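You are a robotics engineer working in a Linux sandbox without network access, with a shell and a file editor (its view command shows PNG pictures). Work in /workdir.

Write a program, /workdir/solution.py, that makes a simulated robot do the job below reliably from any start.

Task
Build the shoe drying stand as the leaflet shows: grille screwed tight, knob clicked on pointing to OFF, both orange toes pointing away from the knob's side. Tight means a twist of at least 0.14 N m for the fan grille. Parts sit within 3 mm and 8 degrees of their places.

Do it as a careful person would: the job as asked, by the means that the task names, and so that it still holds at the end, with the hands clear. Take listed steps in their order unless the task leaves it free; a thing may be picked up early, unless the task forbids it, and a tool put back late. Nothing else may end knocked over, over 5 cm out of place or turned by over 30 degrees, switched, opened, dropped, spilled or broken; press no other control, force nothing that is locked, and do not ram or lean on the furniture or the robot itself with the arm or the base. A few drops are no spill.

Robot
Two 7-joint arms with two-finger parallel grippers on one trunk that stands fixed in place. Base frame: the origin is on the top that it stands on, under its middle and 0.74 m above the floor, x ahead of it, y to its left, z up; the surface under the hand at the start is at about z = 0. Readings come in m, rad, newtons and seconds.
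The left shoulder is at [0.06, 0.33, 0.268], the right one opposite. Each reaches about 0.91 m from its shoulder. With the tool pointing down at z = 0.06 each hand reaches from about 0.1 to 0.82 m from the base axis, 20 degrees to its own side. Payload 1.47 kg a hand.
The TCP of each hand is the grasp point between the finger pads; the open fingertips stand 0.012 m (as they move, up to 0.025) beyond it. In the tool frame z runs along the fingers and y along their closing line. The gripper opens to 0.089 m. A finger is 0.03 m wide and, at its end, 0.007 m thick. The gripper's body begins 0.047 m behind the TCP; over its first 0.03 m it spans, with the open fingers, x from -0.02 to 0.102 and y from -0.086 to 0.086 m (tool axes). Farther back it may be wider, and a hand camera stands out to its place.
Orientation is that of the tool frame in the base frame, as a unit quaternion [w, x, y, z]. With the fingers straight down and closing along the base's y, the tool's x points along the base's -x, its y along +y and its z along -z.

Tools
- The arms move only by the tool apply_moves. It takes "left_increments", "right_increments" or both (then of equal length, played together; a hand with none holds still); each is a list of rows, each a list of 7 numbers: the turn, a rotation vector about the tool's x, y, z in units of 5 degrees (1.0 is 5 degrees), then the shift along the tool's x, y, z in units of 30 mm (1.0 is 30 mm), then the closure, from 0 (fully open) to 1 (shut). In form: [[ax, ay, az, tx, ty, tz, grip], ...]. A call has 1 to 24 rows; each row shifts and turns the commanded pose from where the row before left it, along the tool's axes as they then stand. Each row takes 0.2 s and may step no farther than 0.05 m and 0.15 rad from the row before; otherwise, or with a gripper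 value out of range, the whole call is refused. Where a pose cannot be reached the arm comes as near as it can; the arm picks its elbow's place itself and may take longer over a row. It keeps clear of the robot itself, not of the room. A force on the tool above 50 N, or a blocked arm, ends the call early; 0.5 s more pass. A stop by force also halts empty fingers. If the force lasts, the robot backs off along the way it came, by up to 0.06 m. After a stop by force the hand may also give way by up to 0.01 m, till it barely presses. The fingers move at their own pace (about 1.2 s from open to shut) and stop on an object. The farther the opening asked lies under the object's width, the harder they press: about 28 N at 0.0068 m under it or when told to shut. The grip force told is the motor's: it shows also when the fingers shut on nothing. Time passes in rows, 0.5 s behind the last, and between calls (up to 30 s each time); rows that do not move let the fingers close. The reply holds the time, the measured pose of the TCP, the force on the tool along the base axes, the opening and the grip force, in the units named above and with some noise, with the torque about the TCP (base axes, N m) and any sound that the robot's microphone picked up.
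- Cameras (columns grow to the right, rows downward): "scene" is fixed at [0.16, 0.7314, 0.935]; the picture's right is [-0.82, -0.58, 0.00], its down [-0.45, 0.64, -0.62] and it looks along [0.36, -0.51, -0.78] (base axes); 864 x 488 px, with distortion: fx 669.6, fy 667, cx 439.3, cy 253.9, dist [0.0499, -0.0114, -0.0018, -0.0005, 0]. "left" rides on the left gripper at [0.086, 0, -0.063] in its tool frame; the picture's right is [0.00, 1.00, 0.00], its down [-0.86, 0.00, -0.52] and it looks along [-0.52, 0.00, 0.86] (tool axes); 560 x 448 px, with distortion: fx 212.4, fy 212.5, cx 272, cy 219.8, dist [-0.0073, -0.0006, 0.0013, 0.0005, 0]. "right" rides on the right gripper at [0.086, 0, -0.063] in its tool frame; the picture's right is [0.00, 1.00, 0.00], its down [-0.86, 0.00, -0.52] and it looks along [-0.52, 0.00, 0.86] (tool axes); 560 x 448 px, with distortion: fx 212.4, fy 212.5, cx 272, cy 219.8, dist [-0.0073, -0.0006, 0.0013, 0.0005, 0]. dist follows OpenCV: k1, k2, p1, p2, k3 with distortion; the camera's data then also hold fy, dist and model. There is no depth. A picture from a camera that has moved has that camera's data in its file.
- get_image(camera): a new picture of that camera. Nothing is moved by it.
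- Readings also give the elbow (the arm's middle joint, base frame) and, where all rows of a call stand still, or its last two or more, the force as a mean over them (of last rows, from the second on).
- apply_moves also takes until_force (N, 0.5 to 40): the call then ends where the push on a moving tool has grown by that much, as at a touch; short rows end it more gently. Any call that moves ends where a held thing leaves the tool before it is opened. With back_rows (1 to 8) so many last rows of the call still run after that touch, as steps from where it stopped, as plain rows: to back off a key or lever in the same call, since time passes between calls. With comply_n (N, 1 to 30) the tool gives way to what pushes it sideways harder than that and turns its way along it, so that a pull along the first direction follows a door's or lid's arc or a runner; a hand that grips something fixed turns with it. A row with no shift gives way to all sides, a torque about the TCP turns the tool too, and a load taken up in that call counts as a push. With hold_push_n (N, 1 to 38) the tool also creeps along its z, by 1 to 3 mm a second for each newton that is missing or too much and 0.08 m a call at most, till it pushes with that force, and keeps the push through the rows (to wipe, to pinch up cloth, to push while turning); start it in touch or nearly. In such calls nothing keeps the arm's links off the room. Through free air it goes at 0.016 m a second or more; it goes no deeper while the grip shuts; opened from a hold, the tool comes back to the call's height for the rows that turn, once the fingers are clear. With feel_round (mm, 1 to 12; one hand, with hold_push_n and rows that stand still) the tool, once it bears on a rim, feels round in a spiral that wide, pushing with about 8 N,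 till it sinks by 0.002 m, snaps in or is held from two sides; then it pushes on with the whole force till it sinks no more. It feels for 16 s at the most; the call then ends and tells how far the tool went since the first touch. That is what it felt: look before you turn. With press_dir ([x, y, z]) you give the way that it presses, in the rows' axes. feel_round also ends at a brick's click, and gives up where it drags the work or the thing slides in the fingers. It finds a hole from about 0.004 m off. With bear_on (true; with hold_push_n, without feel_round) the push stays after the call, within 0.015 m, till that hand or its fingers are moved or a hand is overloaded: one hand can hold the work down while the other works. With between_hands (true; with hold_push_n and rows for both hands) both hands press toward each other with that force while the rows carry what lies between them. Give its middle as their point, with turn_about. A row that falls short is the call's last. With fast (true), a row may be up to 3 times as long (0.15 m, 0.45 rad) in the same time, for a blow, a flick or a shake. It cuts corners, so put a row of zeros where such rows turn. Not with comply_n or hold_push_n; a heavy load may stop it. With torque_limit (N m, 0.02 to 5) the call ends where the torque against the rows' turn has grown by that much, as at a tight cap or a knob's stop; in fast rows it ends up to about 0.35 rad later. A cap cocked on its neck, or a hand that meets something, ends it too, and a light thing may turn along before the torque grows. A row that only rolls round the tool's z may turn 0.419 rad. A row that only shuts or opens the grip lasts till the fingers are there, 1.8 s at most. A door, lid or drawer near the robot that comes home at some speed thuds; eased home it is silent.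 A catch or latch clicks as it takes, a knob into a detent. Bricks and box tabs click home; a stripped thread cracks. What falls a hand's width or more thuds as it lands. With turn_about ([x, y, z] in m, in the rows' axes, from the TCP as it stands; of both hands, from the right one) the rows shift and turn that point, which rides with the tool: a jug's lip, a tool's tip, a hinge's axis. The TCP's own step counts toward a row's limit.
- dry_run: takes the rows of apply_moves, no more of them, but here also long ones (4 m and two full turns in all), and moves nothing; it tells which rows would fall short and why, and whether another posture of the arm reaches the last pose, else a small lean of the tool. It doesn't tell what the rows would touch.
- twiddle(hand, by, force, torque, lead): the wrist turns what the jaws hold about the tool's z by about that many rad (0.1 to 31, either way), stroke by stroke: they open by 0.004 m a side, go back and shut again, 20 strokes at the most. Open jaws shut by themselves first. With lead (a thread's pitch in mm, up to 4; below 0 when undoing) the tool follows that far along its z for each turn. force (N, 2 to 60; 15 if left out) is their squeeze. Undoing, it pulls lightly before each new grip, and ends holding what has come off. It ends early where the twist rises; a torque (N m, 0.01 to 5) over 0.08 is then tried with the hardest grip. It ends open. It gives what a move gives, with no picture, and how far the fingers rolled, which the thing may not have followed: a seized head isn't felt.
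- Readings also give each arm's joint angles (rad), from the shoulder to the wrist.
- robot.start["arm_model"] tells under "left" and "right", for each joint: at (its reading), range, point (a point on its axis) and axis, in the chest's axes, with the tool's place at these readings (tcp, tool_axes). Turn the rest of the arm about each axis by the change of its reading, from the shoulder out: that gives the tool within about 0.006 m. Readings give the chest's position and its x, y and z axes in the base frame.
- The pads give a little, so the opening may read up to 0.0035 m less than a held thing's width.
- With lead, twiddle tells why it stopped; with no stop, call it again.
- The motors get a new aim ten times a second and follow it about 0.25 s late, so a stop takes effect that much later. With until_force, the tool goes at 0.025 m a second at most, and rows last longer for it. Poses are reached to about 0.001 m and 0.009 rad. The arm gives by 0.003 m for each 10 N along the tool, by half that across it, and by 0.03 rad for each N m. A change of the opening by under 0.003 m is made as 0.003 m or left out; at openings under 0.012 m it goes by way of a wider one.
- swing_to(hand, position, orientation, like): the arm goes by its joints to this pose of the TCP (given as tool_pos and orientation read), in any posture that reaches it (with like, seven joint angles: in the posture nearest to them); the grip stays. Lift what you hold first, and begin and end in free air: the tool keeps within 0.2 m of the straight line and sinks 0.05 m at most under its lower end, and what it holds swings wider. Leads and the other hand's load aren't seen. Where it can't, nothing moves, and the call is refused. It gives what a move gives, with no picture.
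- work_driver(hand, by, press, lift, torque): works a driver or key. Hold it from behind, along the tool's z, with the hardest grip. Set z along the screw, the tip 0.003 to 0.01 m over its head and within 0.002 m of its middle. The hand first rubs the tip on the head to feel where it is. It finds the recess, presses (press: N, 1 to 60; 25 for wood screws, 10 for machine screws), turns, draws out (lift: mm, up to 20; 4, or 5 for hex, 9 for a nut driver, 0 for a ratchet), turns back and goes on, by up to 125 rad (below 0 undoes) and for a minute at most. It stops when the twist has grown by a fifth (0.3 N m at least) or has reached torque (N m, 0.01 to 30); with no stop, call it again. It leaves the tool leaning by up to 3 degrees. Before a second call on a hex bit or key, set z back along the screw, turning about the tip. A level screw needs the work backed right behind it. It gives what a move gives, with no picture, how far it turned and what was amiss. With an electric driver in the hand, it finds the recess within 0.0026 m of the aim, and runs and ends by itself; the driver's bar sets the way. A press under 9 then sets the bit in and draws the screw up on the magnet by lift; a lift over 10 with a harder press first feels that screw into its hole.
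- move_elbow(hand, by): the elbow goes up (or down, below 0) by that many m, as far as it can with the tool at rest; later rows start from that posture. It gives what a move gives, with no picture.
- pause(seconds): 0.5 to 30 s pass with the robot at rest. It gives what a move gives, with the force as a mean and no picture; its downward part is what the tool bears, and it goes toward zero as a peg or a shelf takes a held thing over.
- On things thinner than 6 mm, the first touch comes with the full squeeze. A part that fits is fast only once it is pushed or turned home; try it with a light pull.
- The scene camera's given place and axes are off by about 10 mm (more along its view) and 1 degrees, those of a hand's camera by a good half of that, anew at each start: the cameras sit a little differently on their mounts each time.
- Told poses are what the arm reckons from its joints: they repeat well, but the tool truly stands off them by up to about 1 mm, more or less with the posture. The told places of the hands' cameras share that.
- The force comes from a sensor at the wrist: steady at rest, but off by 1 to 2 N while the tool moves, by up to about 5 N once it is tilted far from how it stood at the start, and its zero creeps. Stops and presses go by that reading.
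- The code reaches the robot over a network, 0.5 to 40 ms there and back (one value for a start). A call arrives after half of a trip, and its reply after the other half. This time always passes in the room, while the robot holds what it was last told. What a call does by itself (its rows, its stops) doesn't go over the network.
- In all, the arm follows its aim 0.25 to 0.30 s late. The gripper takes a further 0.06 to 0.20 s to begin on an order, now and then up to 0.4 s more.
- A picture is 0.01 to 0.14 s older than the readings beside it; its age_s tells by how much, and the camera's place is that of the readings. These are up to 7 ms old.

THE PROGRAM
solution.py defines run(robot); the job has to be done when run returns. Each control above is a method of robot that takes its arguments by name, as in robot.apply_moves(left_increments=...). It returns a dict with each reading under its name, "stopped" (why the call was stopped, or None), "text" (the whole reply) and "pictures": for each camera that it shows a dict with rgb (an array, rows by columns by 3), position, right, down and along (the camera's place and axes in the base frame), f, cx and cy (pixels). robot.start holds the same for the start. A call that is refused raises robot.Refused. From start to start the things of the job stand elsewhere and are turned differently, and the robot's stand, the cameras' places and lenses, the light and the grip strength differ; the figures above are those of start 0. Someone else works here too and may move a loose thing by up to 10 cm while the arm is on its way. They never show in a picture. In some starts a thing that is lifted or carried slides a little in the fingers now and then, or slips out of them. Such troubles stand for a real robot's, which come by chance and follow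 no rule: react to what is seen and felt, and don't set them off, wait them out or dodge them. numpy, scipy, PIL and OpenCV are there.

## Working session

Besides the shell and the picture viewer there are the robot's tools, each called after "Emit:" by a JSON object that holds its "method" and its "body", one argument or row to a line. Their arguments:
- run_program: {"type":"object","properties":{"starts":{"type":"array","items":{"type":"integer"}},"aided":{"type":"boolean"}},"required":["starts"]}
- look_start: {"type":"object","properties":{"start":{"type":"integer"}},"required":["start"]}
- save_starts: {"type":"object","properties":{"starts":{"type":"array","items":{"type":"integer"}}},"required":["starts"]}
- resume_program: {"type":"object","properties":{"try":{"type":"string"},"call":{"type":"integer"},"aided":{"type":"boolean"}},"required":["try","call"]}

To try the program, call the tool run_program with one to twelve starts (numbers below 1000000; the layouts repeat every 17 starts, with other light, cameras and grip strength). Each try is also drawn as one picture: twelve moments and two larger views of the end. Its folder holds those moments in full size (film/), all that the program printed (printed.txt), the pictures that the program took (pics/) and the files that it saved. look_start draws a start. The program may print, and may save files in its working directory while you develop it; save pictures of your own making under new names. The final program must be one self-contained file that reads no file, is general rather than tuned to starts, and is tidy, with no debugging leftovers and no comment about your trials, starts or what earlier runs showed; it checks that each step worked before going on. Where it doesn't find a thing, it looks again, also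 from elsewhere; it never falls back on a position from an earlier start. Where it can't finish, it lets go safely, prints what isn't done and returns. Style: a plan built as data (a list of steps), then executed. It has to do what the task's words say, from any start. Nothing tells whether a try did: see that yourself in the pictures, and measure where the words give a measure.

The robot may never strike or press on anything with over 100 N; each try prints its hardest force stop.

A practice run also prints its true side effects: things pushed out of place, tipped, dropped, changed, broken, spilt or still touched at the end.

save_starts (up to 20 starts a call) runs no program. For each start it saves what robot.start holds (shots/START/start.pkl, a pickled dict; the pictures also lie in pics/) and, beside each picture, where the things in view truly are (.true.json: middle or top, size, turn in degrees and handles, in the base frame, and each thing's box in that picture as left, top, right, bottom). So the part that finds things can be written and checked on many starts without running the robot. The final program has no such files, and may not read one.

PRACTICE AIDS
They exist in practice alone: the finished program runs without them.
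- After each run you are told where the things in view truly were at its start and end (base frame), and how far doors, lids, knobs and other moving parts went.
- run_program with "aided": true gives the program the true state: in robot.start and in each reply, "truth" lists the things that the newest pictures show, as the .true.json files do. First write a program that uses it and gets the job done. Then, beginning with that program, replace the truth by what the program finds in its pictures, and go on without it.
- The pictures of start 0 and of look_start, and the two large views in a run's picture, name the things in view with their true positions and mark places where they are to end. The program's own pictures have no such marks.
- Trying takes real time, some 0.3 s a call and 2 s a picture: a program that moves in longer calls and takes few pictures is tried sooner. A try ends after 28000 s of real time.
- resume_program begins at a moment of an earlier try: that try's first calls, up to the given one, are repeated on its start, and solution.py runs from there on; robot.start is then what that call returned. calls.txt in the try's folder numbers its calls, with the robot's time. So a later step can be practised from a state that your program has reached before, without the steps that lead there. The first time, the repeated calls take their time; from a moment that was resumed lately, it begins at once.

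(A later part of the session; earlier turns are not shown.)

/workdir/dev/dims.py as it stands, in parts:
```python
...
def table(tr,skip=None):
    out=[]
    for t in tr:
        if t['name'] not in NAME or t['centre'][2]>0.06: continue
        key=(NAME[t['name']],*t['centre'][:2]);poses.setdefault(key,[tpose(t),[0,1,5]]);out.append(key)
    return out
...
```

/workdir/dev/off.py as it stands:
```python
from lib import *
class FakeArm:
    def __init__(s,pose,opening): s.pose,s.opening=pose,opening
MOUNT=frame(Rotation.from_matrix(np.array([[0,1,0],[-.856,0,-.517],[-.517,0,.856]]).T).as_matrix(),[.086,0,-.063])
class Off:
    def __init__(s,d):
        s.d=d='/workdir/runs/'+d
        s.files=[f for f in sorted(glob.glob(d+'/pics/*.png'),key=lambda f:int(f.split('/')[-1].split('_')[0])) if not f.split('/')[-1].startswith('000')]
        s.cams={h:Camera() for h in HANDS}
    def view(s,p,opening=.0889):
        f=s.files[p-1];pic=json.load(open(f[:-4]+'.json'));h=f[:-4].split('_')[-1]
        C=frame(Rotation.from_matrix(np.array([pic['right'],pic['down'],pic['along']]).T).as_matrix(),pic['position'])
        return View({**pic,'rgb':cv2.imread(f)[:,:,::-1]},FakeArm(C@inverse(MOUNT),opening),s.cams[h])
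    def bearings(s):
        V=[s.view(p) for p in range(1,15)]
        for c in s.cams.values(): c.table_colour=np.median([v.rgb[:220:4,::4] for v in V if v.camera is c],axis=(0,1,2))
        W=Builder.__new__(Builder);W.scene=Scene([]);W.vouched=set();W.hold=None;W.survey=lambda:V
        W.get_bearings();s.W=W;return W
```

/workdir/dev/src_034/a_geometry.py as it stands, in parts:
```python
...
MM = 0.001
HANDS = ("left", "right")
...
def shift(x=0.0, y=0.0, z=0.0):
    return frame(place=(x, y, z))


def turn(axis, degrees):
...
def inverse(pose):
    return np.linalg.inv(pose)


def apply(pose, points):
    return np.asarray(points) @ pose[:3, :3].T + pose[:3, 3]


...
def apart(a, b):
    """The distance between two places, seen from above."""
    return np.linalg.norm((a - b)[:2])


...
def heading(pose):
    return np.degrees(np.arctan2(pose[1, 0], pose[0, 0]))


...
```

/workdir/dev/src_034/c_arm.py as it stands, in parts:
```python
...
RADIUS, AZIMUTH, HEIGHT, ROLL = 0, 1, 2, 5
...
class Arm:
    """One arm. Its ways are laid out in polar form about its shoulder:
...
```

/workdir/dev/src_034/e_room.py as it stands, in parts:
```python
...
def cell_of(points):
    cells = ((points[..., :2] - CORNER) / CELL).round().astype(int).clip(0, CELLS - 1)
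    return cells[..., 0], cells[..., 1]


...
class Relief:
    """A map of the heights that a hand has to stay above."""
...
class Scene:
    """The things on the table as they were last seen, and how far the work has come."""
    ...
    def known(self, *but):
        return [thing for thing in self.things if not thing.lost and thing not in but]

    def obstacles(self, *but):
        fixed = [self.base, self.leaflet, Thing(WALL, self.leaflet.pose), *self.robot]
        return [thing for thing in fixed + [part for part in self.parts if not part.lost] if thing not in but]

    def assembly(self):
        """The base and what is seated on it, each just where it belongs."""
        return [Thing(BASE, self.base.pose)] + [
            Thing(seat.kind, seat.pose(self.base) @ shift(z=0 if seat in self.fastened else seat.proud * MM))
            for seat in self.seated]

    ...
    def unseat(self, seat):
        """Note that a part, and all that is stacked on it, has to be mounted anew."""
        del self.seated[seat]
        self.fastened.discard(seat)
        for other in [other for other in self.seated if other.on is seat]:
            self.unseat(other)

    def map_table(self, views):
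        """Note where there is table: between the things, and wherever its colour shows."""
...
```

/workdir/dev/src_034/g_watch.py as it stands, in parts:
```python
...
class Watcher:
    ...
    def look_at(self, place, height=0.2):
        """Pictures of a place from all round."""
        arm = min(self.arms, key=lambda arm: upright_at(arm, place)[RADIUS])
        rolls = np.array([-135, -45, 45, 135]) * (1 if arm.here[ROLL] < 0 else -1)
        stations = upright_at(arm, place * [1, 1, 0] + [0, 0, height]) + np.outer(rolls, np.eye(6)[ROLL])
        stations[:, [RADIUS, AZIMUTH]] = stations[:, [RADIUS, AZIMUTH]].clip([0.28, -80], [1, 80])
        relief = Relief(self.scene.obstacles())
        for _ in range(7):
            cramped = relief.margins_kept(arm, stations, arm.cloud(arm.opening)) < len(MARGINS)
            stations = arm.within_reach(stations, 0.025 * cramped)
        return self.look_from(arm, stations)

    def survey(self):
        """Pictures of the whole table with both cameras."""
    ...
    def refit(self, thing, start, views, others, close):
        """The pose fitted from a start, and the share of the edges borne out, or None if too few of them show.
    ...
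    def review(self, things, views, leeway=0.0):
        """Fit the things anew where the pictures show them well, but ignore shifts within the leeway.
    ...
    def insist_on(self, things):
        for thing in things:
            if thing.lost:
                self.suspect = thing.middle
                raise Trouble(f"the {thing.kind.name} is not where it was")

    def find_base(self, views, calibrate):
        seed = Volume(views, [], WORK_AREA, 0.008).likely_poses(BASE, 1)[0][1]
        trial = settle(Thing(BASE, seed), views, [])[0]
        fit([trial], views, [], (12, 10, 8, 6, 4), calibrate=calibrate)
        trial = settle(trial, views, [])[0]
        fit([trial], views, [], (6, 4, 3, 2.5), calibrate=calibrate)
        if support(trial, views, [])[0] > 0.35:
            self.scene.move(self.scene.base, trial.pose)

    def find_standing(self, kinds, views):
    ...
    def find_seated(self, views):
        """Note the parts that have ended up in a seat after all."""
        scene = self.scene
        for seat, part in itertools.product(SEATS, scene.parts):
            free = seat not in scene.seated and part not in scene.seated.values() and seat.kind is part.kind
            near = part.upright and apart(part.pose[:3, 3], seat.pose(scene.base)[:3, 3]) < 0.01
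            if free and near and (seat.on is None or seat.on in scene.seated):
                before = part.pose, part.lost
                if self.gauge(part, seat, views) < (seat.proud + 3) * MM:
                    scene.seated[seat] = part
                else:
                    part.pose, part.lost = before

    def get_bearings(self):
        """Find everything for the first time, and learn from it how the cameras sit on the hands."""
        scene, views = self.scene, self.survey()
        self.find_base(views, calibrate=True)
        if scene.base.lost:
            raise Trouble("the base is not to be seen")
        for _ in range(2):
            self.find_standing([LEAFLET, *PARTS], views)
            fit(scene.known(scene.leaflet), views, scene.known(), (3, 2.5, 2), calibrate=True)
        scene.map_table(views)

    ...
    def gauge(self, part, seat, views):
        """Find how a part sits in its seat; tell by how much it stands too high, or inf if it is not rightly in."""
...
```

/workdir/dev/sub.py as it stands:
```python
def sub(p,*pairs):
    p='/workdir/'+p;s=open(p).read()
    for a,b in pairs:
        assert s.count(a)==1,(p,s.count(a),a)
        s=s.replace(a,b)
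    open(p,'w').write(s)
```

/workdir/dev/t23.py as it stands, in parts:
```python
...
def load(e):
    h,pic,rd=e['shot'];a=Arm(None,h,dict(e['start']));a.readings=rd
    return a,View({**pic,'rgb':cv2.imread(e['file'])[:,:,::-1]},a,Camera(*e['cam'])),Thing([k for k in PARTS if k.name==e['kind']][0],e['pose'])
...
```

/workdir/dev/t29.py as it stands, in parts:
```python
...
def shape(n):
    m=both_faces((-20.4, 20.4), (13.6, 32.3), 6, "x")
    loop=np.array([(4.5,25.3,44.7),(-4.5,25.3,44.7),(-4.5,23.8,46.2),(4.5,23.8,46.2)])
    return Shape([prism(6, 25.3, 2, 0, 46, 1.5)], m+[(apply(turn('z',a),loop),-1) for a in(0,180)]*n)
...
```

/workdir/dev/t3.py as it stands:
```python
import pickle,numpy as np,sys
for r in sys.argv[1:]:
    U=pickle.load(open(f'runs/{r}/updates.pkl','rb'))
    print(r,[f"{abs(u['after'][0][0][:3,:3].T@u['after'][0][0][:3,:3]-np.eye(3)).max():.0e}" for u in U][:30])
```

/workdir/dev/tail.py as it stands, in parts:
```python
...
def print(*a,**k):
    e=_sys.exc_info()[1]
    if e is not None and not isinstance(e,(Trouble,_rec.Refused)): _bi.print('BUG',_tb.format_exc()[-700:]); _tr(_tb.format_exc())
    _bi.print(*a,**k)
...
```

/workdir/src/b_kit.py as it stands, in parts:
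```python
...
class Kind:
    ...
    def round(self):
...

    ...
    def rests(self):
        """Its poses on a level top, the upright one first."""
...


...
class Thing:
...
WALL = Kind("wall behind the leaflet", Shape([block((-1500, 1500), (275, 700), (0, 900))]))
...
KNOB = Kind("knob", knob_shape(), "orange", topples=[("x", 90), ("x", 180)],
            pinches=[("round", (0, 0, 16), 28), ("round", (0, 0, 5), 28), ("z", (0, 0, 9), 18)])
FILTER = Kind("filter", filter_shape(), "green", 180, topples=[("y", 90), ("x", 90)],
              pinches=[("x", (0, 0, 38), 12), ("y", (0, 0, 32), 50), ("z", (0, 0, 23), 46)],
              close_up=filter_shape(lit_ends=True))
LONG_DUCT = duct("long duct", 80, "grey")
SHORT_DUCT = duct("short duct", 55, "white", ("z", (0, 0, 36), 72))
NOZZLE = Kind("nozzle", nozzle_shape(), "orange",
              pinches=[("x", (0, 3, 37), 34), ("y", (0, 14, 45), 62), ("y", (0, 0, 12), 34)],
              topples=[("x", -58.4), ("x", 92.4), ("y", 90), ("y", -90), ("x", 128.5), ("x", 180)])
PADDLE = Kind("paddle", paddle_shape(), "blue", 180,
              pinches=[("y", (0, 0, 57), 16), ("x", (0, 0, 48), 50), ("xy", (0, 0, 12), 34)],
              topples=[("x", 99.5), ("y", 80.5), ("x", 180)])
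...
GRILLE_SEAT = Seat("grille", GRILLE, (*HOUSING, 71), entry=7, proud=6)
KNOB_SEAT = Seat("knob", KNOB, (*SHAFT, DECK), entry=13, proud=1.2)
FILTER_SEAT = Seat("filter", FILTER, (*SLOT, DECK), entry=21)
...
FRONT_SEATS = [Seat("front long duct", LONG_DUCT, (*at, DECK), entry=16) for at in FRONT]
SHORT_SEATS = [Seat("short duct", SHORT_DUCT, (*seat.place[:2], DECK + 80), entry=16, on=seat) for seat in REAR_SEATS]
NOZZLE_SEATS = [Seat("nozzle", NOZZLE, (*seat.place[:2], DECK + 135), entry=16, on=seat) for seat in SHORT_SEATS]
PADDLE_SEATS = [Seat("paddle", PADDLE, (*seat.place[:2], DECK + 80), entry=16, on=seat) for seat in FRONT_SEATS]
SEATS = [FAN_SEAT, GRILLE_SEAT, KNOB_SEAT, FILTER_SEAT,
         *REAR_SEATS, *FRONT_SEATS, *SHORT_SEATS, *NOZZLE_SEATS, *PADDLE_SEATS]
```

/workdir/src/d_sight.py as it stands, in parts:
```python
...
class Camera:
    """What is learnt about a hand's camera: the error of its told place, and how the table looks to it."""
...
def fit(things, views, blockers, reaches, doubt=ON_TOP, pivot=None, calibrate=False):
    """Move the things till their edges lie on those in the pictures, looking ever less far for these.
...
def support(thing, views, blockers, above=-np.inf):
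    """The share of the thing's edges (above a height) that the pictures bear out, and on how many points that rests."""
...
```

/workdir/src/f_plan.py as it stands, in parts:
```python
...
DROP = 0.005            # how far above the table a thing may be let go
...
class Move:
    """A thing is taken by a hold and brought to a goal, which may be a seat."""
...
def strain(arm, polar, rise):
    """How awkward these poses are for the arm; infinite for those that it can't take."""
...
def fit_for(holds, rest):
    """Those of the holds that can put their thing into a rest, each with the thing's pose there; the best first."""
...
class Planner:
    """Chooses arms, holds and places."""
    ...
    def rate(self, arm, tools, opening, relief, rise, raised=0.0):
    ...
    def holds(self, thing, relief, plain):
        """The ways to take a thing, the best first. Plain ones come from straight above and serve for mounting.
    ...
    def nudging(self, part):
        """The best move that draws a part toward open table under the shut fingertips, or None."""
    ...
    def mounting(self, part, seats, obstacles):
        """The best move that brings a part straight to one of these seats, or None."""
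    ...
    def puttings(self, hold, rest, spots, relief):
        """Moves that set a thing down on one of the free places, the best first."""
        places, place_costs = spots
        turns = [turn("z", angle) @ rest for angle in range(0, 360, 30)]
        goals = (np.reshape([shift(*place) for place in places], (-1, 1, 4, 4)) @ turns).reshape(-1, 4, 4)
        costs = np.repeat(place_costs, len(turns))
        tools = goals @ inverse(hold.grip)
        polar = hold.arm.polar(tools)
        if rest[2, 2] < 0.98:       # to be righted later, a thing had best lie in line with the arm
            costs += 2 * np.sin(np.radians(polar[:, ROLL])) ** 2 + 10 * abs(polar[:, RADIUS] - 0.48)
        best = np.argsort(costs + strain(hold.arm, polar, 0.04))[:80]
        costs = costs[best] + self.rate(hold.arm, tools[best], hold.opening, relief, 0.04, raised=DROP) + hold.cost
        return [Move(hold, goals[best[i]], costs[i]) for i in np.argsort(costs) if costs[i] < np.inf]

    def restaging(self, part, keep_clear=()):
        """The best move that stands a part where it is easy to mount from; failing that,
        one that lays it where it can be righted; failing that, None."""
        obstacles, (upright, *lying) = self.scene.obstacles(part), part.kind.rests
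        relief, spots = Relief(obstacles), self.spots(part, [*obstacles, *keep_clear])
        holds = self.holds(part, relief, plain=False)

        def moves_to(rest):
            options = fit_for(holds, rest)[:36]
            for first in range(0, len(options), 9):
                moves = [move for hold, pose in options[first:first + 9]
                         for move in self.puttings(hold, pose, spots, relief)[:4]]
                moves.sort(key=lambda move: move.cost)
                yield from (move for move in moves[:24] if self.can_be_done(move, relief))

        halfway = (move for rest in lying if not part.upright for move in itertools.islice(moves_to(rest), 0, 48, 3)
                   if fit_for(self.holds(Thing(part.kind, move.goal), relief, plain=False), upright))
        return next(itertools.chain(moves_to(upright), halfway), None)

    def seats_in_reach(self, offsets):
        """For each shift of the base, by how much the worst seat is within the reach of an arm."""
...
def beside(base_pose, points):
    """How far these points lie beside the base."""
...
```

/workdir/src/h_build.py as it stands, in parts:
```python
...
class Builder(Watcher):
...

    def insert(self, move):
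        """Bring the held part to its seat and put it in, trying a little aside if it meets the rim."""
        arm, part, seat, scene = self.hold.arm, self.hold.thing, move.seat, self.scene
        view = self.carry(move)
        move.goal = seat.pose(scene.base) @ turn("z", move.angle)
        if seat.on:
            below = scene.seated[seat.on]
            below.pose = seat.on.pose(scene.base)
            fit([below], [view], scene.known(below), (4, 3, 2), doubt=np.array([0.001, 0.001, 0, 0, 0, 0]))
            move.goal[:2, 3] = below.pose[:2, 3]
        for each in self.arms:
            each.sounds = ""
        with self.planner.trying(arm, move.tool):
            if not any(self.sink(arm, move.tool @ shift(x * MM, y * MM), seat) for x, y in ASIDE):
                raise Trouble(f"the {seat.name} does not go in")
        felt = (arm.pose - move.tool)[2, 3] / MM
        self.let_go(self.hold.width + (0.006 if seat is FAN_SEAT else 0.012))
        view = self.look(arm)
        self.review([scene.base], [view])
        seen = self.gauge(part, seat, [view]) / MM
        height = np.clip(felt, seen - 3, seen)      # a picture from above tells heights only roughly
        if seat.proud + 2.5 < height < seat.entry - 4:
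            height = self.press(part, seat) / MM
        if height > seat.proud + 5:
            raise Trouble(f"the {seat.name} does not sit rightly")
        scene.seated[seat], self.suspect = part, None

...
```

```bash
cd /workdir/dev; cat > /tmp/t4.py <<'EOF'
import sys;sys.path.insert(0,'/workdir/dev')
from off import *
st=pickle.load(open('/workdir/shots/67/start.pkl','rb'))
arms=[Arm(None,h,dict(st)) for h in HANDS]
sc=Scene(arms);P=Planner(arms[1:],sc);rel=Relief([]);a=arms[1]
for k in (PADDLE,NOZZLE,LONG_DUCT,SHORT_DUCT,FILTER,KNOB):
  for rest in k.rests[1:]:
    print(k.name,rest[2])
    if rest[2,2]<-.9: continue
    for r in (.36,.48,.58):
        row=[]
        for ang in range(0,360,30):
            pose=turn('z',ang-np.degrees(np.arctan2(rest[1,2],rest[0,2])))@rest
            pose=shift(*(a.shoulder+[r,0,0]-apply(pose,k.shape.middle))[:2])@pose
            o=fit_for(P.holds(Thing(k,pose),rel,False),k.rests[0]);row.append(f'{o[0][0].cost:4.1f}' if o else '   -')
        print('  ',r,*row)
EOF
time python /tmp/t4.py
```

```text
paddle [ 0.    0.99 -0.17  0.02]
   0.36    -    -  4.2  4.4  4.1    -    -    -  4.1  4.4  4.2    -
   0.48    -    -  4.3  4.4  4.0  3.3  2.9  3.3  4.0  4.4  4.3    -
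   0.58    -    -    -  4.4  4.0  3.3  2.9  3.3  4.0  4.4    -    -
paddle [-0.99  0.    0.17  0.02]
   0.36  0.4  0.4  0.6  0.8  0.7  0.7  0.9  0.7  0.7  0.8  0.6  0.4
   0.48  0.4  0.4  0.6  0.8  0.7  0.8  0.6  0.8  0.7  0.8  0.6  0.4
   0.58  0.4  0.3  0.7  0.8  0.7  0.8  0.6  0.8  0.7  0.8  0.7  0.3
paddle [ 0.    0.   -1.    0.08]
nozzle [ 0.   -0.85  0.52  0.01]
   0.36  0.4  0.4  0.3  0.4  0.3  0.2  0.2  0.2  0.3  0.4  0.3  0.4
   0.48  0.4  0.5  0.3  0.4  0.3  0.5  0.4  0.5  0.3  0.4  0.3  0.5
   0.58  0.3  0.3  0.3  0.4  0.3  0.5  0.4  0.5  0.3  0.4  0.3  0.3
nozzle [ 0.    1.   -0.04  0.02]
   0.36  0.8  0.8  1.0  1.2  1.3  1.6    -  1.6  1.3  1.2  1.0  0.8
   0.48  0.8  0.8  1.0  1.2  1.3  1.8  1.5  1.8  1.3  1.2  1.0  0.8
   0.58    -  1.4  1.1  1.2  1.3  1.8  1.4  1.8  1.3  1.2  1.1  1.4
nozzle [-1.    0.    0.    0.02]
   0.36  1.4  1.4  1.6  1.8  1.9  2.3    -  2.3  1.9  1.8  1.6  1.4
   0.48  1.4  1.4  1.6  1.8  1.9  2.7  2.5  2.7  1.9  1.8  1.6  1.4
   0.58    -    -  1.7  1.8  1.9  2.7  2.5  2.7  1.9  1.8  1.7    -
nozzle [1.   0.   0.   0.02]
   0.36  1.4  1.4  1.6  1.8  1.9  2.3    -  2.3  1.9  1.8  1.6  1.4
   0.48  1.4  1.4  1.6  1.8  1.9  2.7  2.5  2.7  1.9  1.8  1.6  1.4
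   0.58    -    -  1.7  1.8  1.9  2.7  2.5  2.7  1.9  1.8  1.7    -
nozzle [ 0.    0.78 -0.62  0.04]
   0.36    -    -    -    -    -    -    -    -    -    -    -    -
   0.48    -    -    -    -    -    -    -    -    -    -    -    -
   0.58    -    -    -    -    -    -    -    -    -    -    -    -
nozzle [ 0.    0.   -1.    0.06]
long duct [0.   1.   0.   0.02]
   0.36  0.4  0.4  0.6  0.8  0.9  1.3    -  1.3  0.9  0.8  0.6  0.4
   0.48  0.4  0.4  0.6  0.8  0.9  1.3  1.1  1.3  0.9  0.8  0.6  0.4
   0.58  1.5  1.6  0.7  0.8  0.9  1.3  1.1  1.3  0.9  0.8  0.7  1.6
long duct [ 0.   0.  -1.   0.1]
short duct [0.   1.   0.   0.02]
   0.36  0.4  0.4  0.6  0.8  0.9  1.3    -  1.3  0.9  0.8  0.6  0.4
   0.48  0.4  0.5  0.6  0.8  0.9  1.7  1.5  1.7  0.9  0.8  0.6  0.5
   0.58  1.7  1.0  0.7  0.8  0.9  1.7  1.5  1.7  0.9  0.8  0.7  1.0
short duct [ 0.    0.   -1.    0.07]
filter [-1.    0.    0.    0.01]
   0.36  2.1  2.2  2.4  2.6  2.7  3.0    -  3.0  2.7  2.6  2.4  2.2
   0.48  2.1  2.2  2.4  2.6  2.7  3.2  2.9  3.2  2.7  2.6  2.4  2.2
   0.58    -  2.8  2.5  2.6  2.7  3.2  2.9  3.2  2.7  2.6  2.5  2.8
filter [0.   1.   0.   0.03]
   0.36  0.4  0.4  0.6  0.8  0.9  1.3    -  1.3  0.9  0.8  0.6  0.4
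   0.48  0.4  0.4  0.6  0.8  0.9  1.3  1.0  1.3  0.9  0.8  0.6  0.4
   0.58    -    -  0.7  0.8  0.9  1.3  1.0  1.3  0.9  0.8  0.7    -
knob [0.   1.   0.   0.01]
   0.36  0.8  0.8  1.0  1.2  1.3  1.6    -  1.6  1.3  1.2  1.0  0.8
   0.48  0.8  0.8  1.0  1.2  1.3  2.3  1.9  2.3  1.3  1.2  1.0  0.8
   0.58    -  1.4  1.1  1.2  1.3  2.3  1.9  2.3  1.3  1.2  1.1  1.4
knob [ 0.    0.   -1.    0.02]
real	1m0.388s
user	0m56.692s
sys	0m1.461s
```

```bash
cd /workdir; cp -r src dev/src_039; cat dev/sub.py; cat > /tmp/e1.py <<'EOF'
import sys;sys.path.insert(0,'dev')
from sub import sub
sub('src/f_plan.py',
('''        """Moves that set a thing down on one of the free places, the best first."""
        places, place_costs = spots
        turns = [turn("z", angle) @ rest for angle in range(0, 360, 30)]
        goals = (np.reshape([shift(*place) for place in places], (-1, 1, 4, 4)) @ turns).reshape(-1, 4, 4)
        costs = np.repeat(place_costs, len(turns))
        tools = goals @ inverse(hold.grip)
        polar = hold.arm.polar(tools)
        if rest[2, 2] < 0.98:       # to be righted later, a thing had best lie in line with the arm
            costs += 2 * np.sin(np.radians(polar[:, ROLL])) ** 2 + 10 * abs(polar[:, RADIUS] - 0.48)
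        best = np.argsort(costs + strain(hold.arm, polar, 0.04))[:80]
        costs = costs[best] + self.rate(hold.arm, tools[best], hold.opening, relief, 0.04, raised=DROP) + hold.cost
        return [Move(hold, goals[best[i]], costs[i]) for i in np.argsort(costs) if costs[i] < np.inf]
''','''        """For each way that a thing can be turned, the best move that sets it down on a free place; the best first."""
        (places, place_costs), moves = spots, []
        shifts = np.reshape([shift(*place) for place in places], (-1, 4, 4))
        for angle in range(0, 360, 30):
            goals = shifts @ turn("z", angle) @ rest
            tools = goals @ inverse(hold.grip)
            polar, costs = hold.arm.polar(tools), place_costs + hold.cost
            if rest[2, 2] < 0.98:       # to be righted later, a thing had best lie in line with the arm
                costs += 2 * np.sin(np.radians(polar[:, ROLL])) ** 2 + 10 * abs(polar[:, RADIUS] - 0.48)
            best = np.argsort(costs + strain(hold.arm, polar, 0.04))[:20]
            costs = costs[best] + self.rate(hold.arm, tools[best], hold.opening, relief, 0.04, raised=DROP)
            moves += [Move(hold, goals[best[i]], costs[i]) for i in np.argsort(costs)[:1] if costs[i] < np.inf]
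        return sorted(moves, key=lambda move: move.cost)
'''),
('''        def moves_to(rest):
            options = fit_for(holds, rest)[:36]
            for first in range(0, len(options), 9):
                moves = [move for hold, pose in options[first:first + 9]
                         for move in self.puttings(hold, pose, spots, relief)[:4]]
''','''        def moves_to(rest, holds_at_once):
            options = fit_for(holds, rest)[:36]
            for first in range(0, len(options), holds_at_once):
                moves = [move for hold, pose in options[first:first + holds_at_once]
                         for move in self.puttings(hold, pose, spots, relief)]
'''),
("itertools.islice(moves_to(rest), 0, 48, 3)","itertools.islice(moves_to(rest, 1), 24)"),
("moves_to(upright), halfway","moves_to(upright, 9), halfway"))
sub('src/e_room.py',
('''    def obstacles(self, *but):
        fixed = [self.base, self.leaflet, Thing(WALL, self.leaflet.pose), *self.robot]
        return [thing for thing in fixed + [part for part in self.parts if not part.lost] if thing not in but]
''','''    def is_open(self, seat):
        return seat not in self.seated and (seat.on is None or seat.on in self.seated)

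    def obstacles(self, *but):
        """What a hand has to keep clear of. A lost part may yet stand on any seat that is open to it."""
        fixed = [self.base, self.leaflet, Thing(WALL, self.leaflet.pose), *self.robot]
        fixed += [Thing(seat.kind, seat.pose(self.base) @ shift(z=seat.entry * MM)) for seat in SEATS
                  if self.is_open(seat) and any(thing.kind is seat.kind for thing in self.lost)]
        return [thing for thing in fixed + [part for part in self.parts if not part.lost] if thing not in but]
'''))
sub('src/g_watch.py',
('''            free = seat not in scene.seated and part not in scene.seated.values() and seat.kind is part.kind
            near = part.upright and apart(part.pose[:3, 3], seat.pose(scene.base)[:3, 3]) < 0.01
            if free and near and (seat.on is None or seat.on in scene.seated):
''','''            near = part.upright and apart(part.pose[:3, 3], seat.pose(scene.base)[:3, 3]) < 0.01
            if near and seat.kind is part.kind and scene.is_open(seat) and part not in scene.seated.values():
'''),
("scene.known(), (3, 2.5, 2), calibrate=True)","scene.known(), (7, 6, 5, 4, 3, 2, 2), calibrate=True)"),
('''        if support(trial, views, [])[0] > 0.35:
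            self.scene.move(self.scene.base, trial.pose)
''','''        ends = [self.refit(self.scene.base, trial.pose @ turn("z", angle), views, [], False) for angle in (0, 180)]
        pose, share = max(ends, key=lambda end: end[1] or 0)
        if (share or 0) > 0.35:
            self.scene.move(self.scene.base, pose)
'''))
EOF
python /tmp/e1.py; grep -n "class Seat" -A40 src/b_kit.py; grep -n "class Thing" -A25 src/*.py
```

```text
def sub(p,*pairs):
    p='/workdir/'+p;s=open(p).read()
    for a,b in pairs:
        assert s.count(a)==1,(p,s.count(a),a)
        s=s.replace(a,b)
    open(p,'w').write(s)
54:class Seat:
55-    """Where a part belongs, in the base's frame."""
56-    name: str
57-    kind: Kind
58-    place: tuple
59-    entry: float            # how far above its place the part meets the seat
60-    proud: float = 0        # how far above its place it stands till it is screwed or clicked home
61-    on: "Seat" = None
62-
63-    def pose(self, base):
64-        return base.pose @ shift(*np.array(self.place) * MM)
65-
66-
67-DECK = 52
68-REAR, FRONT = [(-62, 46), (62, 46)], [(-130, -40), (130, -40)]
69-HOUSING, SLOT, SHAFT = (0, -32), (-72, -36), (70, -45)
70-
71-
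72-def base_shape():
73-    solids = [prism(160, 80, 7, 0, DECK, 4), drum(27, DECK, 78, HOUSING), prism(9.9, 28.8, 1, DECK, 72.7, 0.3, SLOT),
74-              drum(3, DECK, 63.7, SHAFT, 12)] + [prism(13, 13, 4, DECK, 68.6, 2.2, at) for at in REAR + FRONT]
75-    marks = [(outline(9.6, 9.6, 2, 68.6, at), 1) for at in REAR + FRONT]
76-    marks += [(circle(23.2, 78, HOUSING), 1), (circle(2.5, 74.4, HOUSING, 12), -1), (circle(2.7, 63.7, SHAFT, 12), -1),
77-              (outline(9.9, 28.8, 0.3, 72.7, SLOT, 2), -1), (outline(7.9, 26.8, 0.3, 72.7, SLOT, 2), 1)]
78-    return Shape(solids, marks)
79-
80-
81-def duct_shape(body):
82-    spigot = np.vstack([outline(13.4, 13.4, 4.5, body), outline(13.4, 13.4, 4.5, body + 14.3),
83-                        outline(11.6, 11.6, 2.7, body + 16.8)])
84-    return Shape([prism(17.1, 17.1, 5, 0, body, 0.1), spigot], [(outline(9.6, 9.6, 3, body + 16.8), 1)])
85-
86-
87-def nozzle_shape():
88-    toe = [(-17, 26), (16.6, 26), (45.6, 46.5), (40.8, 58.2), (-6.1, 57.8), (-16.2, 45.1)]
89-    return Shape([prism(17.2, 17.2, 5.5, 0, 26, 0.7), slab(toe, 17, 1.9, "x")],
90-                 [(outline(11, 1.5, 0.2, 58.4, (0, 5.5 + 8 * i), 2), 1) for i in range(4)])
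91-
92-
93-def both_faces(across, up, half, axis):
94-    """A dark upright rectangle on two opposite faces."""
src/b_kit.py:35:class Thing:
src/b_kit.py-36-    kind: Kind
src/b_kit.py-37-    pose: np.ndarray
src/b_kit.py-38-    lost: bool = False
src/b_kit.py-39-
src/b_kit.py-40-    @property
src/b_kit.py-41-    def middle(self):
src/b_kit.py-42-        return apply(self.pose, self.kind.shape.middle)
src/b_kit.py-43-
src/b_kit.py-44-    @property
src/b_kit.py-45-    def top(self):
src/b_kit.py-46-        return apply(self.pose, self.kind.shape.points)[:, 2].max()
src/b_kit.py-47-
src/b_kit.py-48-    @property
src/b_kit.py-49-    def upright(self):
src/b_kit.py-50-        return self.pose[2, 2] > 0.98
src/b_kit.py-51-
src/b_kit.py-52-
src/b_kit.py-53-@dataclass(eq=False)
src/b_kit.py-54-class Seat:
src/b_kit.py-55-    """Where a part belongs, in the base's frame."""
src/b_kit.py-56-    name: str
src/b_kit.py-57-    kind: Kind
src/b_kit.py-58-    place: tuple
src/b_kit.py-59-    entry: float            # how far above its place the part meets the seat
src/b_kit.py-60-    proud: float = 0        # how far above its place it stands till it is screwed or clicked home
```

```bash
cd /workdir; cat > /tmp/e2.py <<'EOF'
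import sys;sys.path.insert(0,'dev')
from sub import sub
sub('src/g_watch.py',
('''        """Pictures of a place from all round."""
''','''        """Pictures of a place from all round. While the base is lost, they are taken from above all that is on it."""
        if self.scene.base.lost:
            height = max(height, *(thing.top + 0.06 for thing in self.scene.assembly()))
'''))
sub('src/h_build.py',
('''    def insert(self, move):
''','''    def locate_seated(self, seat, view):
        """Just where a seated duct stands, now that a part is to go on it."""
        scene, duct = self.scene, self.scene.seated[seat]
        duct.pose = seat.pose(scene.base)
        self.review([duct], [view], leeway=np.inf)
        if duct.lost:
            scene.unseat(seat)
        self.insist_on([duct])
        fit([duct], [view], scene.known(duct), (4, 3, 2), doubt=np.array([0.001, 0.001, 0, 0, 0, 0]))
        return duct.pose[:2, 3]

    def insert(self, move):
'''),
('''            below = scene.seated[seat.on]
            below.pose = seat.on.pose(scene.base)
            fit([below], [view], scene.known(below), (4, 3, 2), doubt=np.array([0.001, 0.001, 0, 0, 0, 0]))
            move.goal[:2, 3] = below.pose[:2, 3]
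''','''            move.goal[:2, 3] = self.locate_seated(seat.on, view)
'''))
EOF
python /tmp/e2.py; cd dev; cat > restage_sim.py <<'EOF'
from off import *
import lib
if len(sys.argv)>2:
    exec(compile(open(sys.argv[2]).read(),'old','exec'),lib.__dict__);Planner=lib.Planner
st=pickle.load(open('/workdir/shots/67/start.pkl','rb'))
arms=[Arm(None,h,dict(st)) for h in HANDS]
O=Off('041_start67');O.cams={h:Camera(*c) for h,c in pickle.load(open('/tmp/c67.pkl','rb')).items()}
sc=Scene(arms);P=Planner(arms,sc)
(poses,_),lost=pickle.load(open('/tmp/cal_041_start67.pkl','rb'))
for t,p in zip(sc.things,poses): sc.move(t,p)
sc.map_table([O.view(p) for p in range(1,15)])
sc.move(sc.base,shift(.59,0)@turn('z',-84))
free=list(sc.parts)
for seat in SEATS:
    p=next(q for q in free if q.kind is seat.kind);free.remove(p);p.pose=seat.pose(sc.base);p.lost=False;sc.seated[seat]=p
full=dict(sc.seated);rng=np.random.default_rng(1);out=[];t0=time.time()
for n in range(int(sys.argv[1])):
    seat=[PADDLE_SEATS[1],NOZZLE_SEATS[1],PADDLE_SEATS[1],FRONT_SEATS[1],SHORT_SEATS[1],FILTER_SEAT][n%6];i=SEATS.index(seat)
    sc.seated={s:full[s] for s in SEATS[:i]}
    for s in SEATS: full[s].pose=s.pose(sc.base) if s in sc.seated else shift(z=-1)
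    p=full[seat];k=p.kind;ri=1 if n%6==0 else rng.integers(1,len(k.rests));rest=k.rests[ri]
    while 1:
        xy=np.r_[rng.uniform(.3,.72),rng.uniform(-.45,.45),0]
        if beside(sc.base.pose,xy)>.05 and sc.table[cell_of(xy)] and min(apart(xy,a.shoulder) for a in arms)<.68: break
    pose=turn('z',rng.uniform(0,360))@rest;p.pose=shift(*(xy-apply(pose,k.shape.middle))[:2])@pose;s=''
    for j in range(6):
        if P.mounting(p,[seat],sc.obstacles(p)): break
        m=P.restaging(p);s+='r'
        if not m: m=P.nudging(p);s=s[:-1]+'n'
        if not m: s+='FAIL'+str(xy[:2]);break
        p.pose=m.goal
    else: s+='LOOP'
    print(f'{k.name[:3]}{ri}:{s}',end=' ',flush=True)
print(time.time()-t0)
EOF
export OMP_NUM_THREADS=1 OPENBLAS_NUM_THREADS=1; timeout 560 python restage_sim.py 72 > /tmp/new.txt 2>&1 & timeout 560 python restage_sim.py 72 src_039/f_plan.py > /tmp/old.txt 2>&1; wait; cat /tmp/old.txt; echo; cat /tmp/new.txt
```

```text
pad1:r noz5:rr pad3:rr lon2:rr sho1:r fil1:r pad1:r noz2:r pad2:r lon2:rr sho1:r fil2:rr pad1:r noz3:r pad1:r lon1:r sho2:rr fil1:r pad1:r noz6:rr pad3:rr lon2:rr sho2:rr fil1:r pad1:r noz1:r pad2:r lon2:rr sho1:r fil2:r pad1:r noz3:rr pad3:rr lon2:rr sho2:rr fil1:r pad1:rr noz5:rr pad1:rr lon1:r sho2:rr fil2:rr pad1:r noz2:r pad3:rr lon1:r sho1:rr fil2:r pad1:r noz6:rr pad3:rr lon1:r sho2:rr fil2:r pad1:r noz5:rr pad1:rr lon2:rr sho1:rr fil1:r pad1:rr noz2:rrrrrrLOOP pad1:r lon2:rr sho2:rr fil2:r pad1:r noz5:rr pad3:rr lon1:rr sho1:r fil2:r 102.27892827987671

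pad1:r noz5:rr pad3:rr lon2:rr sho1:r fil1:r pad1:r noz2:r pad2:r lon2:rr sho1:r fil2:rr pad1:r noz3:r pad1:r lon1:r sho2:rr fil1:r pad1:r noz6:rr pad3:rr lon2:rr sho2:rr fil1:r pad1:r noz1:r pad2:r lon2:rr sho1:r fil2:r pad1:r noz3:rr pad3:rr lon2:rr sho2:rr fil1:r pad1:rr noz5:rr pad1:rr lon1:r sho2:rr fil2:rr pad1:r noz2:r pad3:rr lon1:r sho1:rr fil2:r pad1:r noz6:rr pad3:rr lon1:r sho2:rr fil2:r pad1:r noz5:rr pad1:rr lon2:rr sho1:rr fil1:r pad1:rr noz2:rrrrrrLOOP pad1:r lon2:rr sho2:rr fil2:r pad1:r noz5:rr pad3:rr lon1:rr sho1:r fil2:r 133.64733958244324
```

```bash
cd /workdir/dev; export OMP_NUM_THREADS=1 OPENBLAS_NUM_THREADS=1; python /tmp/t3.py | grep -v array & sed -e "s/^    for j in range(6):/    if n!=61: continue\n    for j in range(4):/" -e "s/^        p.pose=m.goal/        print(p.middle,heading(p.pose),m.hold.arm.hand,m.hold.arm.polar(m.hold.tool),m.hold.arm.polar(m.tool),m.cost,[(h.arm.hand,h.arm.polar(h.tool)[[0,5]],h.arm.polar(seat.pose(sc.base)@inverse(h.grip))[[0,5]]) for h in P.holds(p,Relief(sc.obstacles(p)),True)]);p.pose=m.goal/" restage_sim.py > /tmp/rs.py; cp /tmp/rs.py rs_tmp.py; python rs_tmp.py 62; rm rs_tmp.py; wait
```

```text
[ 0.46 -0.43  0.03] 29.46887894780714 right [  0.42 -15.69   0.04  21.16  21.27 -44.84] [  0.47  52.52   0.04   8.13 -61.87   7.48] 3.0297343078492585 []
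[0.35 0.05 0.03] 150.0 right [ 0.49 52.81  0.05 -0.   -0.    7.19] [ 0.49 52.81  0.05 -0.   -0.    7.19] 0.02936734452354977 [('right', array([0.49, 7.19]), array([  0.65, 160.96])), ('left', array([  0.4 , -77.55]), array([ 0.7 , 39.45])), ('left', array([  0.4 , 102.45]), array([   0.7 , -140.55]))]
[0.35 0.05 0.03] 150.0 right [ 0.49 52.81  0.05 -0.   -0.    7.19] [ 0.49 52.81  0.05 -0.   -0.    7.19] 0.02936734452354977 [('right', array([0.49, 7.19]), array([  0.65, 160.96])), ('left', array([  0.4 , -77.55]), array([ 0.7 , 39.45])), ('left', array([  0.4 , 102.45]), array([   0.7 , -140.55]))]
[0.35 0.05 0.03] 150.0 right [ 0.49 52.81  0.05 -0.   -0.    7.19] [ 0.49 52.81  0.05 -0.   -0.    7.19] 0.02936734452354977 [('right', array([0.49, 7.19]), array([  0.65, 160.96])), ('left', array([  0.4 , -77.55]), array([ 0.7 , 39.45])), ('left', array([  0.4 , 102.45]), array([   0.7 , -140.55]))]
noz2:rrrrLOOP 11.820641279220581
[ 0.53 -0.01  0.  ] -53.564256411282976
[ 652.44 -389.56   20.97] [-0.02  0.98 -0.19  0.03] (np.float64(0.5733473230494557), 662) [ 0.56 -4.34] [ 0.88 -0.43 -0.19]
58 [0, 58, 0, 22]
3.696139385331767 1.7212104797363281
None
[ 652.45 -389.51   20.97] [-0.02  0.98 -0.19  0.03] (np.float64(0.580047676240066), 664) [ 0.56 -4.34] [ 0.88 -0.43 -0.19]
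58 [0, 58, 0, 22]
3.6961131848862383 1.3091239929199219
None
[ 652.52 -389.31   14.23] [ 0.   -0.99 -0.17  0.02] (np.float64(0.7462256507393024), 640) [ 0.56 -4.34] [ 0.89 -0.43 -0.17]
52 [0, 52, 0, 16]
3.5750496404325722 1.4019205570220947
None
[ 652.51 -389.2    14.23] [ 0.   -0.99 -0.17  0.02] (np.float64(0.7564041255588533), 639) [ 0.56 -4.33] [ 0.89 -0.43 -0.17]
52 [0, 52, 0, 16]
3.574951625441123 1.4088518619537354
None
```

```bash
cd /workdir; cat > /tmp/e3.py <<'EOF'
import sys;sys.path.insert(0,'dev')
from sub import sub
sub('src/f_plan.py',
('''        """The best move that stands a part where it is easy to mount from; failing that,
        one that lays it where it can be righted; failing that, None."""
''','''        """The best move that stands a part where it can be mounted from; failing that, one that stands it
        anywhere; failing that, one that lays it where it can be righted; failing that, None."""
'''),
('''        halfway = (move for rest''','''        seats = [seat for seat in SEATS if seat.kind is part.kind and seat not in self.scene.seated]
        standing = list(itertools.islice(moves_to(upright, 9), 24 if part.upright else 1))
        ready = (move for move in standing if self.mounting(Thing(part.kind, move.goal), seats, obstacles))
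        halfway = (move for rest'''),
("moves_to(upright, 9), halfway","ready, standing, halfway"))
EOF
python /tmp/e3.py; cd dev; python - <<'EOF'
s=open('restage_sim.py').read()
s=s.replace("rng=np.random.default_rng(1)","rng=np.random.default_rng(int(os.environ.get('SEED',1)))")
s=s.replace("    sc.seated={s:full[s]","""    while 'SEED' in os.environ:
        sc.base.pose=shift(rng.uniform(.45,.64),rng.uniform(-.15,.15))@turn('z',rng.uniform(-115,-65))
        if P.seats_in_reach(np.zeros((1,3)))[0]>.008: break
    sc.seated={s:full[s]""")
s=s.replace("seat=[PADDLE_SEATS[1],NOZZLE_SEATS[1],PADDLE_SEATS[1],","seat=[PADDLE_SEATS[1],NOZZLE_SEATS[1],NOZZLE_SEATS[1] if 'SEED' in os.environ else PADDLE_SEATS[1],")
s=s.replace("rest=k.rests[ri]","ri=0 if 'SEED' in os.environ and n%6==2 else ri;rest=k.rests[ri]")
s=s.replace("print(f'{k.name[:3]}{ri}:{s}',end=' ',flush=True)","print(f'[{n} {k.name[:3]}{ri}:{s}]' if len(s)>2 or 'n' in s else len(s),end=' ',flush=True)")
open('restage_sim.py','w').write(s)
EOF
export OMP_NUM_THREADS=1 OPENBLAS_NUM_THREADS=1; (timeout 200 python restage_sim.py 64; SEED=3 timeout 360 python restage_sim.py 300 ) > /tmp/new.txt 2>&1 & SEED=2 timeout 560 python restage_sim.py 300 > /tmp/old.txt 2>&1; wait; cat /tmp/old.txt; echo; cat /tmp/new.txt
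```

```text
1 2 0 1 2 1 2 2 0 2 2 1 1 2 1 1 2 2 1 1 0 2 2 1 1 2 0 1 1 2 2 2 0 1 2 1 2 2 0 1 1 1 2 1 1 1 2 1 2 1 1 1 2 1 2 1 0 1 1 1 1 2 0 1 1 2 2 1 1 2 1 1 2 1 0 1 2 1 2 2 0 2 1 2 2 1 0 2 2 1 2 1 1 2 1 2 2 1 0 1 1 1 1 2 1 1 2 1 1 2 0 1 1 1 1 2 1 1 2 1 2 1 0 2 1 1 1 1 0 1 2 1 1 [133 noz6:rrr] 0 2 1 1 2 2 0 1 1 1 1 1 0 1 1 1 2 1 0 2 1 1 1 1 0 2 1 1 2 1 0 2 2 1 1 1 0 2 2 1 1 2 0 1 2 1 2 2 0 2 2 1 1 2 0 1 1 1 1 1 0 2 1 1 2 1 0 2 2 2 2 2 0 2 1 1 1 1 0 2 2 2 1 2 0 1 2 1 2 1 0 2 2 2 1 1 0 1 2 1 2 [235 noz6:nFAIL[ 0.67 -0.26]] 0 1 2 2 1 1 0 1 2 1 2 1 0 1 1 1 1 1 0 2 1 2 1 1 0 2 2 1 2 1 1 1 2 1 2 1 1 1 2 1 1 2 0 2 1 1 2 2 0 1 2 2 1 1 0 2 1 1 1 1 1 2 2 1 411.42888832092285

1 2 2 2 1 1 1 1 1 2 1 2 1 1 1 1 2 1 1 2 2 2 2 1 1 1 1 2 1 1 1 2 2 2 2 1 2 2 2 1 2 2 1 1 2 1 2 1 1 2 2 1 2 1 1 2 2 2 2 1 2 2 1 2 95.97072196006775
2 1 0 1 2 1 2 1 0 2 2 1 2 2 0 1 1 1 2 2 0 1 2 1 1 2 0 2 1 2 2 2 1 1 1 1 2 1 0 2 1 1 1 2 0 1 1 2 2 1 0 1 2 1 2 1 1 1 2 1 2 2 0 2 1 1 1 2 1 2 1 1 1 2 0 2 1 1 2 2 1 2 2 1 1 2 1 1 1 1 2 2 0 2 2 2 2 1 0 2 1 1 1 1 0 1 1 1 1 2 0 1 1 1 1 2 0 1 1 2 1 1 0 2 2 1 2 1 0 2 1 1 2 1 0 1 2 1 2 1 0 1 2 1 1 2 1 2 1 1 2 2 0 2 2 1 1 1 0 2 2 1 2 2 0 2 2 1 2 2 0 1 2 1 2 1 1 2 2 1 2 2 0 1 1 1 1 [187 noz5:rrr] 0 1 1 1 2 1 0 1 2 2 1 [199 noz4:rrr] 0 1 2 1 2 2 1 2 2 1 1 2 1 2 1 1 2 1 0 1 2 1 2 1 0 1 2 1 1 2 0 1 2 1 1 [235 noz6:rrr] 0 1 1 1 2 2 0 2 2 1 2 1 0 2 2 1 1 2 0 2 1 1 1 2 0 1 2 1 1 1 0 1 
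```

```bash
cd /workdir/dev; cat > calib2.py <<'EOF'
from off import *
def one(d):
    cv2.setNumThreads(1)
    O=Off(d)
    if len(O.files)<30: return
    W=O.bearings();sc=W.scene;V=W.survey()
    s=f"{d} lost {len(sc.lost)} yaw {heading(sc.base.pose):.0f} base {support(sc.base,V,sc.known())[0]:.2f} mean {np.mean([support(t,V,sc.known())[0] for t in sc.known(sc.leaflet)]):.2f}"
    n=len(O.files)-('scene' in O.files[-1]);V=[O.view(p,.03) for p in range(n-3,n+1)];free=list(sc.parts)
    for seat in SEATS:
        p=next(q for q in free if q.kind is seat.kind);free.remove(p);p.pose=seat.pose(sc.base);p.lost=False;sc.seated[seat]=p
    sc.fastened|={GRILLE_SEAT,KNOB_SEAT};sc.base.lost=True;W.find_base(V,False)
    s+=f" | built: lost {sc.base.lost} yaw {heading(sc.base.pose):.0f}"
    if not sc.base.lost:
        W.review([sc.base],V)
        for seat in [*PADDLE_SEATS,*NOZZLE_SEATS,FILTER_SEAT]:
            p=sc.seated[seat];g=W.gauge(p,seat,V);s+=f" {g*1000:.1f}/{apart(p.pose[:3,3],seat.pose(sc.base)[:3,3])*1000:.1f}"
    print(s,flush=True)
if __name__=='__main__':
    from multiprocessing import Pool
    ds=[os.path.basename(d) for pat in sys.argv[1:] for d in sorted(glob.glob('/workdir/runs/'+pat))]
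    Pool(2).map(one,ds,1)
EOF
time OMP_NUM_THREADS=1 OPENBLAS_NUM_THREADS=1 timeout 570 python calib2.py '039*' '040*' '041*' '03[345]_start[345]?'
```

```text
039_start53 lost 0 yaw -88 base 0.68 mean 0.71 | built: lost False yaw -89 0.2/0.5 0.8/0.8 1.2/0.3 1.1/1.1 0.7/0.8
039_start52 lost 0 yaw -91 base 0.72 mean 0.72 | built: lost False yaw -91 0.2/0.3 2.0/1.0 1.6/0.4 1.7/1.4 2.3/0.7
039_start55 lost 0 yaw -131 base 0.56 mean 0.66 | built: lost False yaw -122 0.5/1.2 0.1/1.1 0.4/0.5 0.0/0.6 1.5/0.5
039_start54 lost 0 yaw -90 base 0.77 mean 0.71 | built: lost False yaw -90 0.8/0.4 0.4/0.3 1.4/0.6 0.7/0.8 1.7/0.6
039_start56 lost 0 yaw -89 base 0.68 mean 0.72 | built: lost False yaw -87 0.8/0.6 0.7/0.3 1.4/1.5 1.2/0.3 1.4/0.4
039_start57 lost 0 yaw -93 base 0.65 mean 0.71 | built: lost False yaw -92 0.1/0.3 0.0/0.4 0.4/0.3 0.1/0.4 1.2/0.4
040_start58 lost 0 yaw 119 base 0.62 mean 0.67 | built: lost False yaw 118 0.8/0.6 1.3/1.1 2.0/0.7 1.4/0.4 1.7/0.9
040_start59 lost 0 yaw -91 base 0.62 mean 0.66 | built: lost False yaw -89 1.4/1.5 0.4/0.9 1.1/0.2 0.9/0.8 3.2/1.0
040_start60 lost 0 yaw -88 base 0.76 mean 0.71 | built: lost False yaw -88 0.3/0.6 1.5/0.4 1.6/0.7 1.0/1.0 1.3/0.3
040_start61 lost 0 yaw -94 base 0.66 mean 0.71 | built: lost False yaw -92 3.0/1.0 2.9/0.4 4.8/1.1 3.0/0.8 3.5/0.5
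040_start62 lost 0 yaw -2 base 0.56 mean 0.70 | built: lost True yaw -2
040_start63 lost 0 yaw 179 base 0.55 mean 0.64 | built: lost False yaw -179 -1.3/0.9 -1.0/0.9 -0.0/0.7 -0.1/0.3 0.4/0.9
041_start64 lost 0 yaw -92 base 0.63 mean 0.69 | built: lost False yaw -96 0.7/0.5 1.4/1.4 1.5/1.1 1.4/0.8 1.5/0.3
041_start65 lost 0 yaw -89 base 0.61 mean 0.70 | built: lost False yaw -94 1.3/0.5 2.0/1.0 1.9/0.9 1.9/1.2 3.4/0.4
041_start66 lost 0 yaw -10 base 0.68 mean 0.70 | built: lost True yaw -10
041_start67 lost 0 yaw -90 base 0.64 mean 0.70 | built: lost False yaw -54 -0.2/0.1 inf/1.0 inf/0.0 0.4/0.1 0.4/0.0
041_start68 lost 0 yaw -97 base 0.67 mean 0.65 | built: lost False yaw -97 0.3/0.2 0.9/0.1 1.1/0.4 0.6/0.6 0.4/0.2
033_start40 lost 0 yaw -93 base 0.62 mean 0.67 | built: lost False yaw -92 0.2/0.6 0.0/0.7 0.6/0.2 0.8/0.2 11.8/0.1
033_start41 lost 0 yaw 118 base 0.64 mean 0.67 | built: lost False yaw 118 2.1/0.2 1.7/0.8 2.7/0.4 2.1/0.6 2.4/1.0
033_start42 lost 0 yaw -91 base 0.65 mean 0.68 | built: lost False yaw -90 0.1/1.1 -0.3/0.3 1.0/0.4 0.0/0.6 1.7/0.3
033_start43 lost 0 yaw -88 base 0.74 mean 0.69 | built: lost False yaw -88 0.0/1.8 0.9/1.4 0.8/1.6 0.9/0.5 1.4/0.5
033_start44 lost 0 yaw -94 base 0.62 mean 0.66 | built: lost False yaw -92 0.4/0.6 1.0/0.5 1.6/0.2 0.9/0.4 2.5/0.8
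033_start45 lost 0 yaw -2 base 0.59 mean 0.68 | built: lost False yaw -9 0.7/0.5 1.3/0.1 1.6/0.5 1.3/1.2 1.2/0.3
033_start47 lost 0 yaw -92 base 0.59 mean 0.65 | built: lost False yaw -99 -0.2/1.0 -0.1/1.1 0.2/0.7 -0.1/0.8 -0.7/0.5
033_start48 lost 0 yaw -89 base 0.62 mean 0.69 | built: lost False yaw -93 -1.2/1.0 -1.2/1.1 -0.3/1.2 -0.7/0.9 0.9/0.5
033_start49 lost 0 yaw -10 base 0.55 mean 0.61 | built: lost True yaw -10
033_start50 lost 0 yaw -90 base 0.55 mean 0.60 | built: lost False yaw -88 1.9/0.6 1.8/0.8 2.2/0.4 2.8/1.2 4.5/0.8
033_start51 lost 1 yaw -97 base 0.77 mean 0.74 | built: lost False yaw -97 1.1/0.8 0.5/0.3 1.3/0.2 0.9/0.7 1.2/0.5
034_start40 lost 0 yaw -93 base 0.62 mean 0.66 | built: lost False yaw -92 0.2/0.4 0.1/0.6 0.9/0.5 0.6/0.5 1.0/0.5
real	5m11.065s
user	9m31.674s
sys	0m1.027s
```

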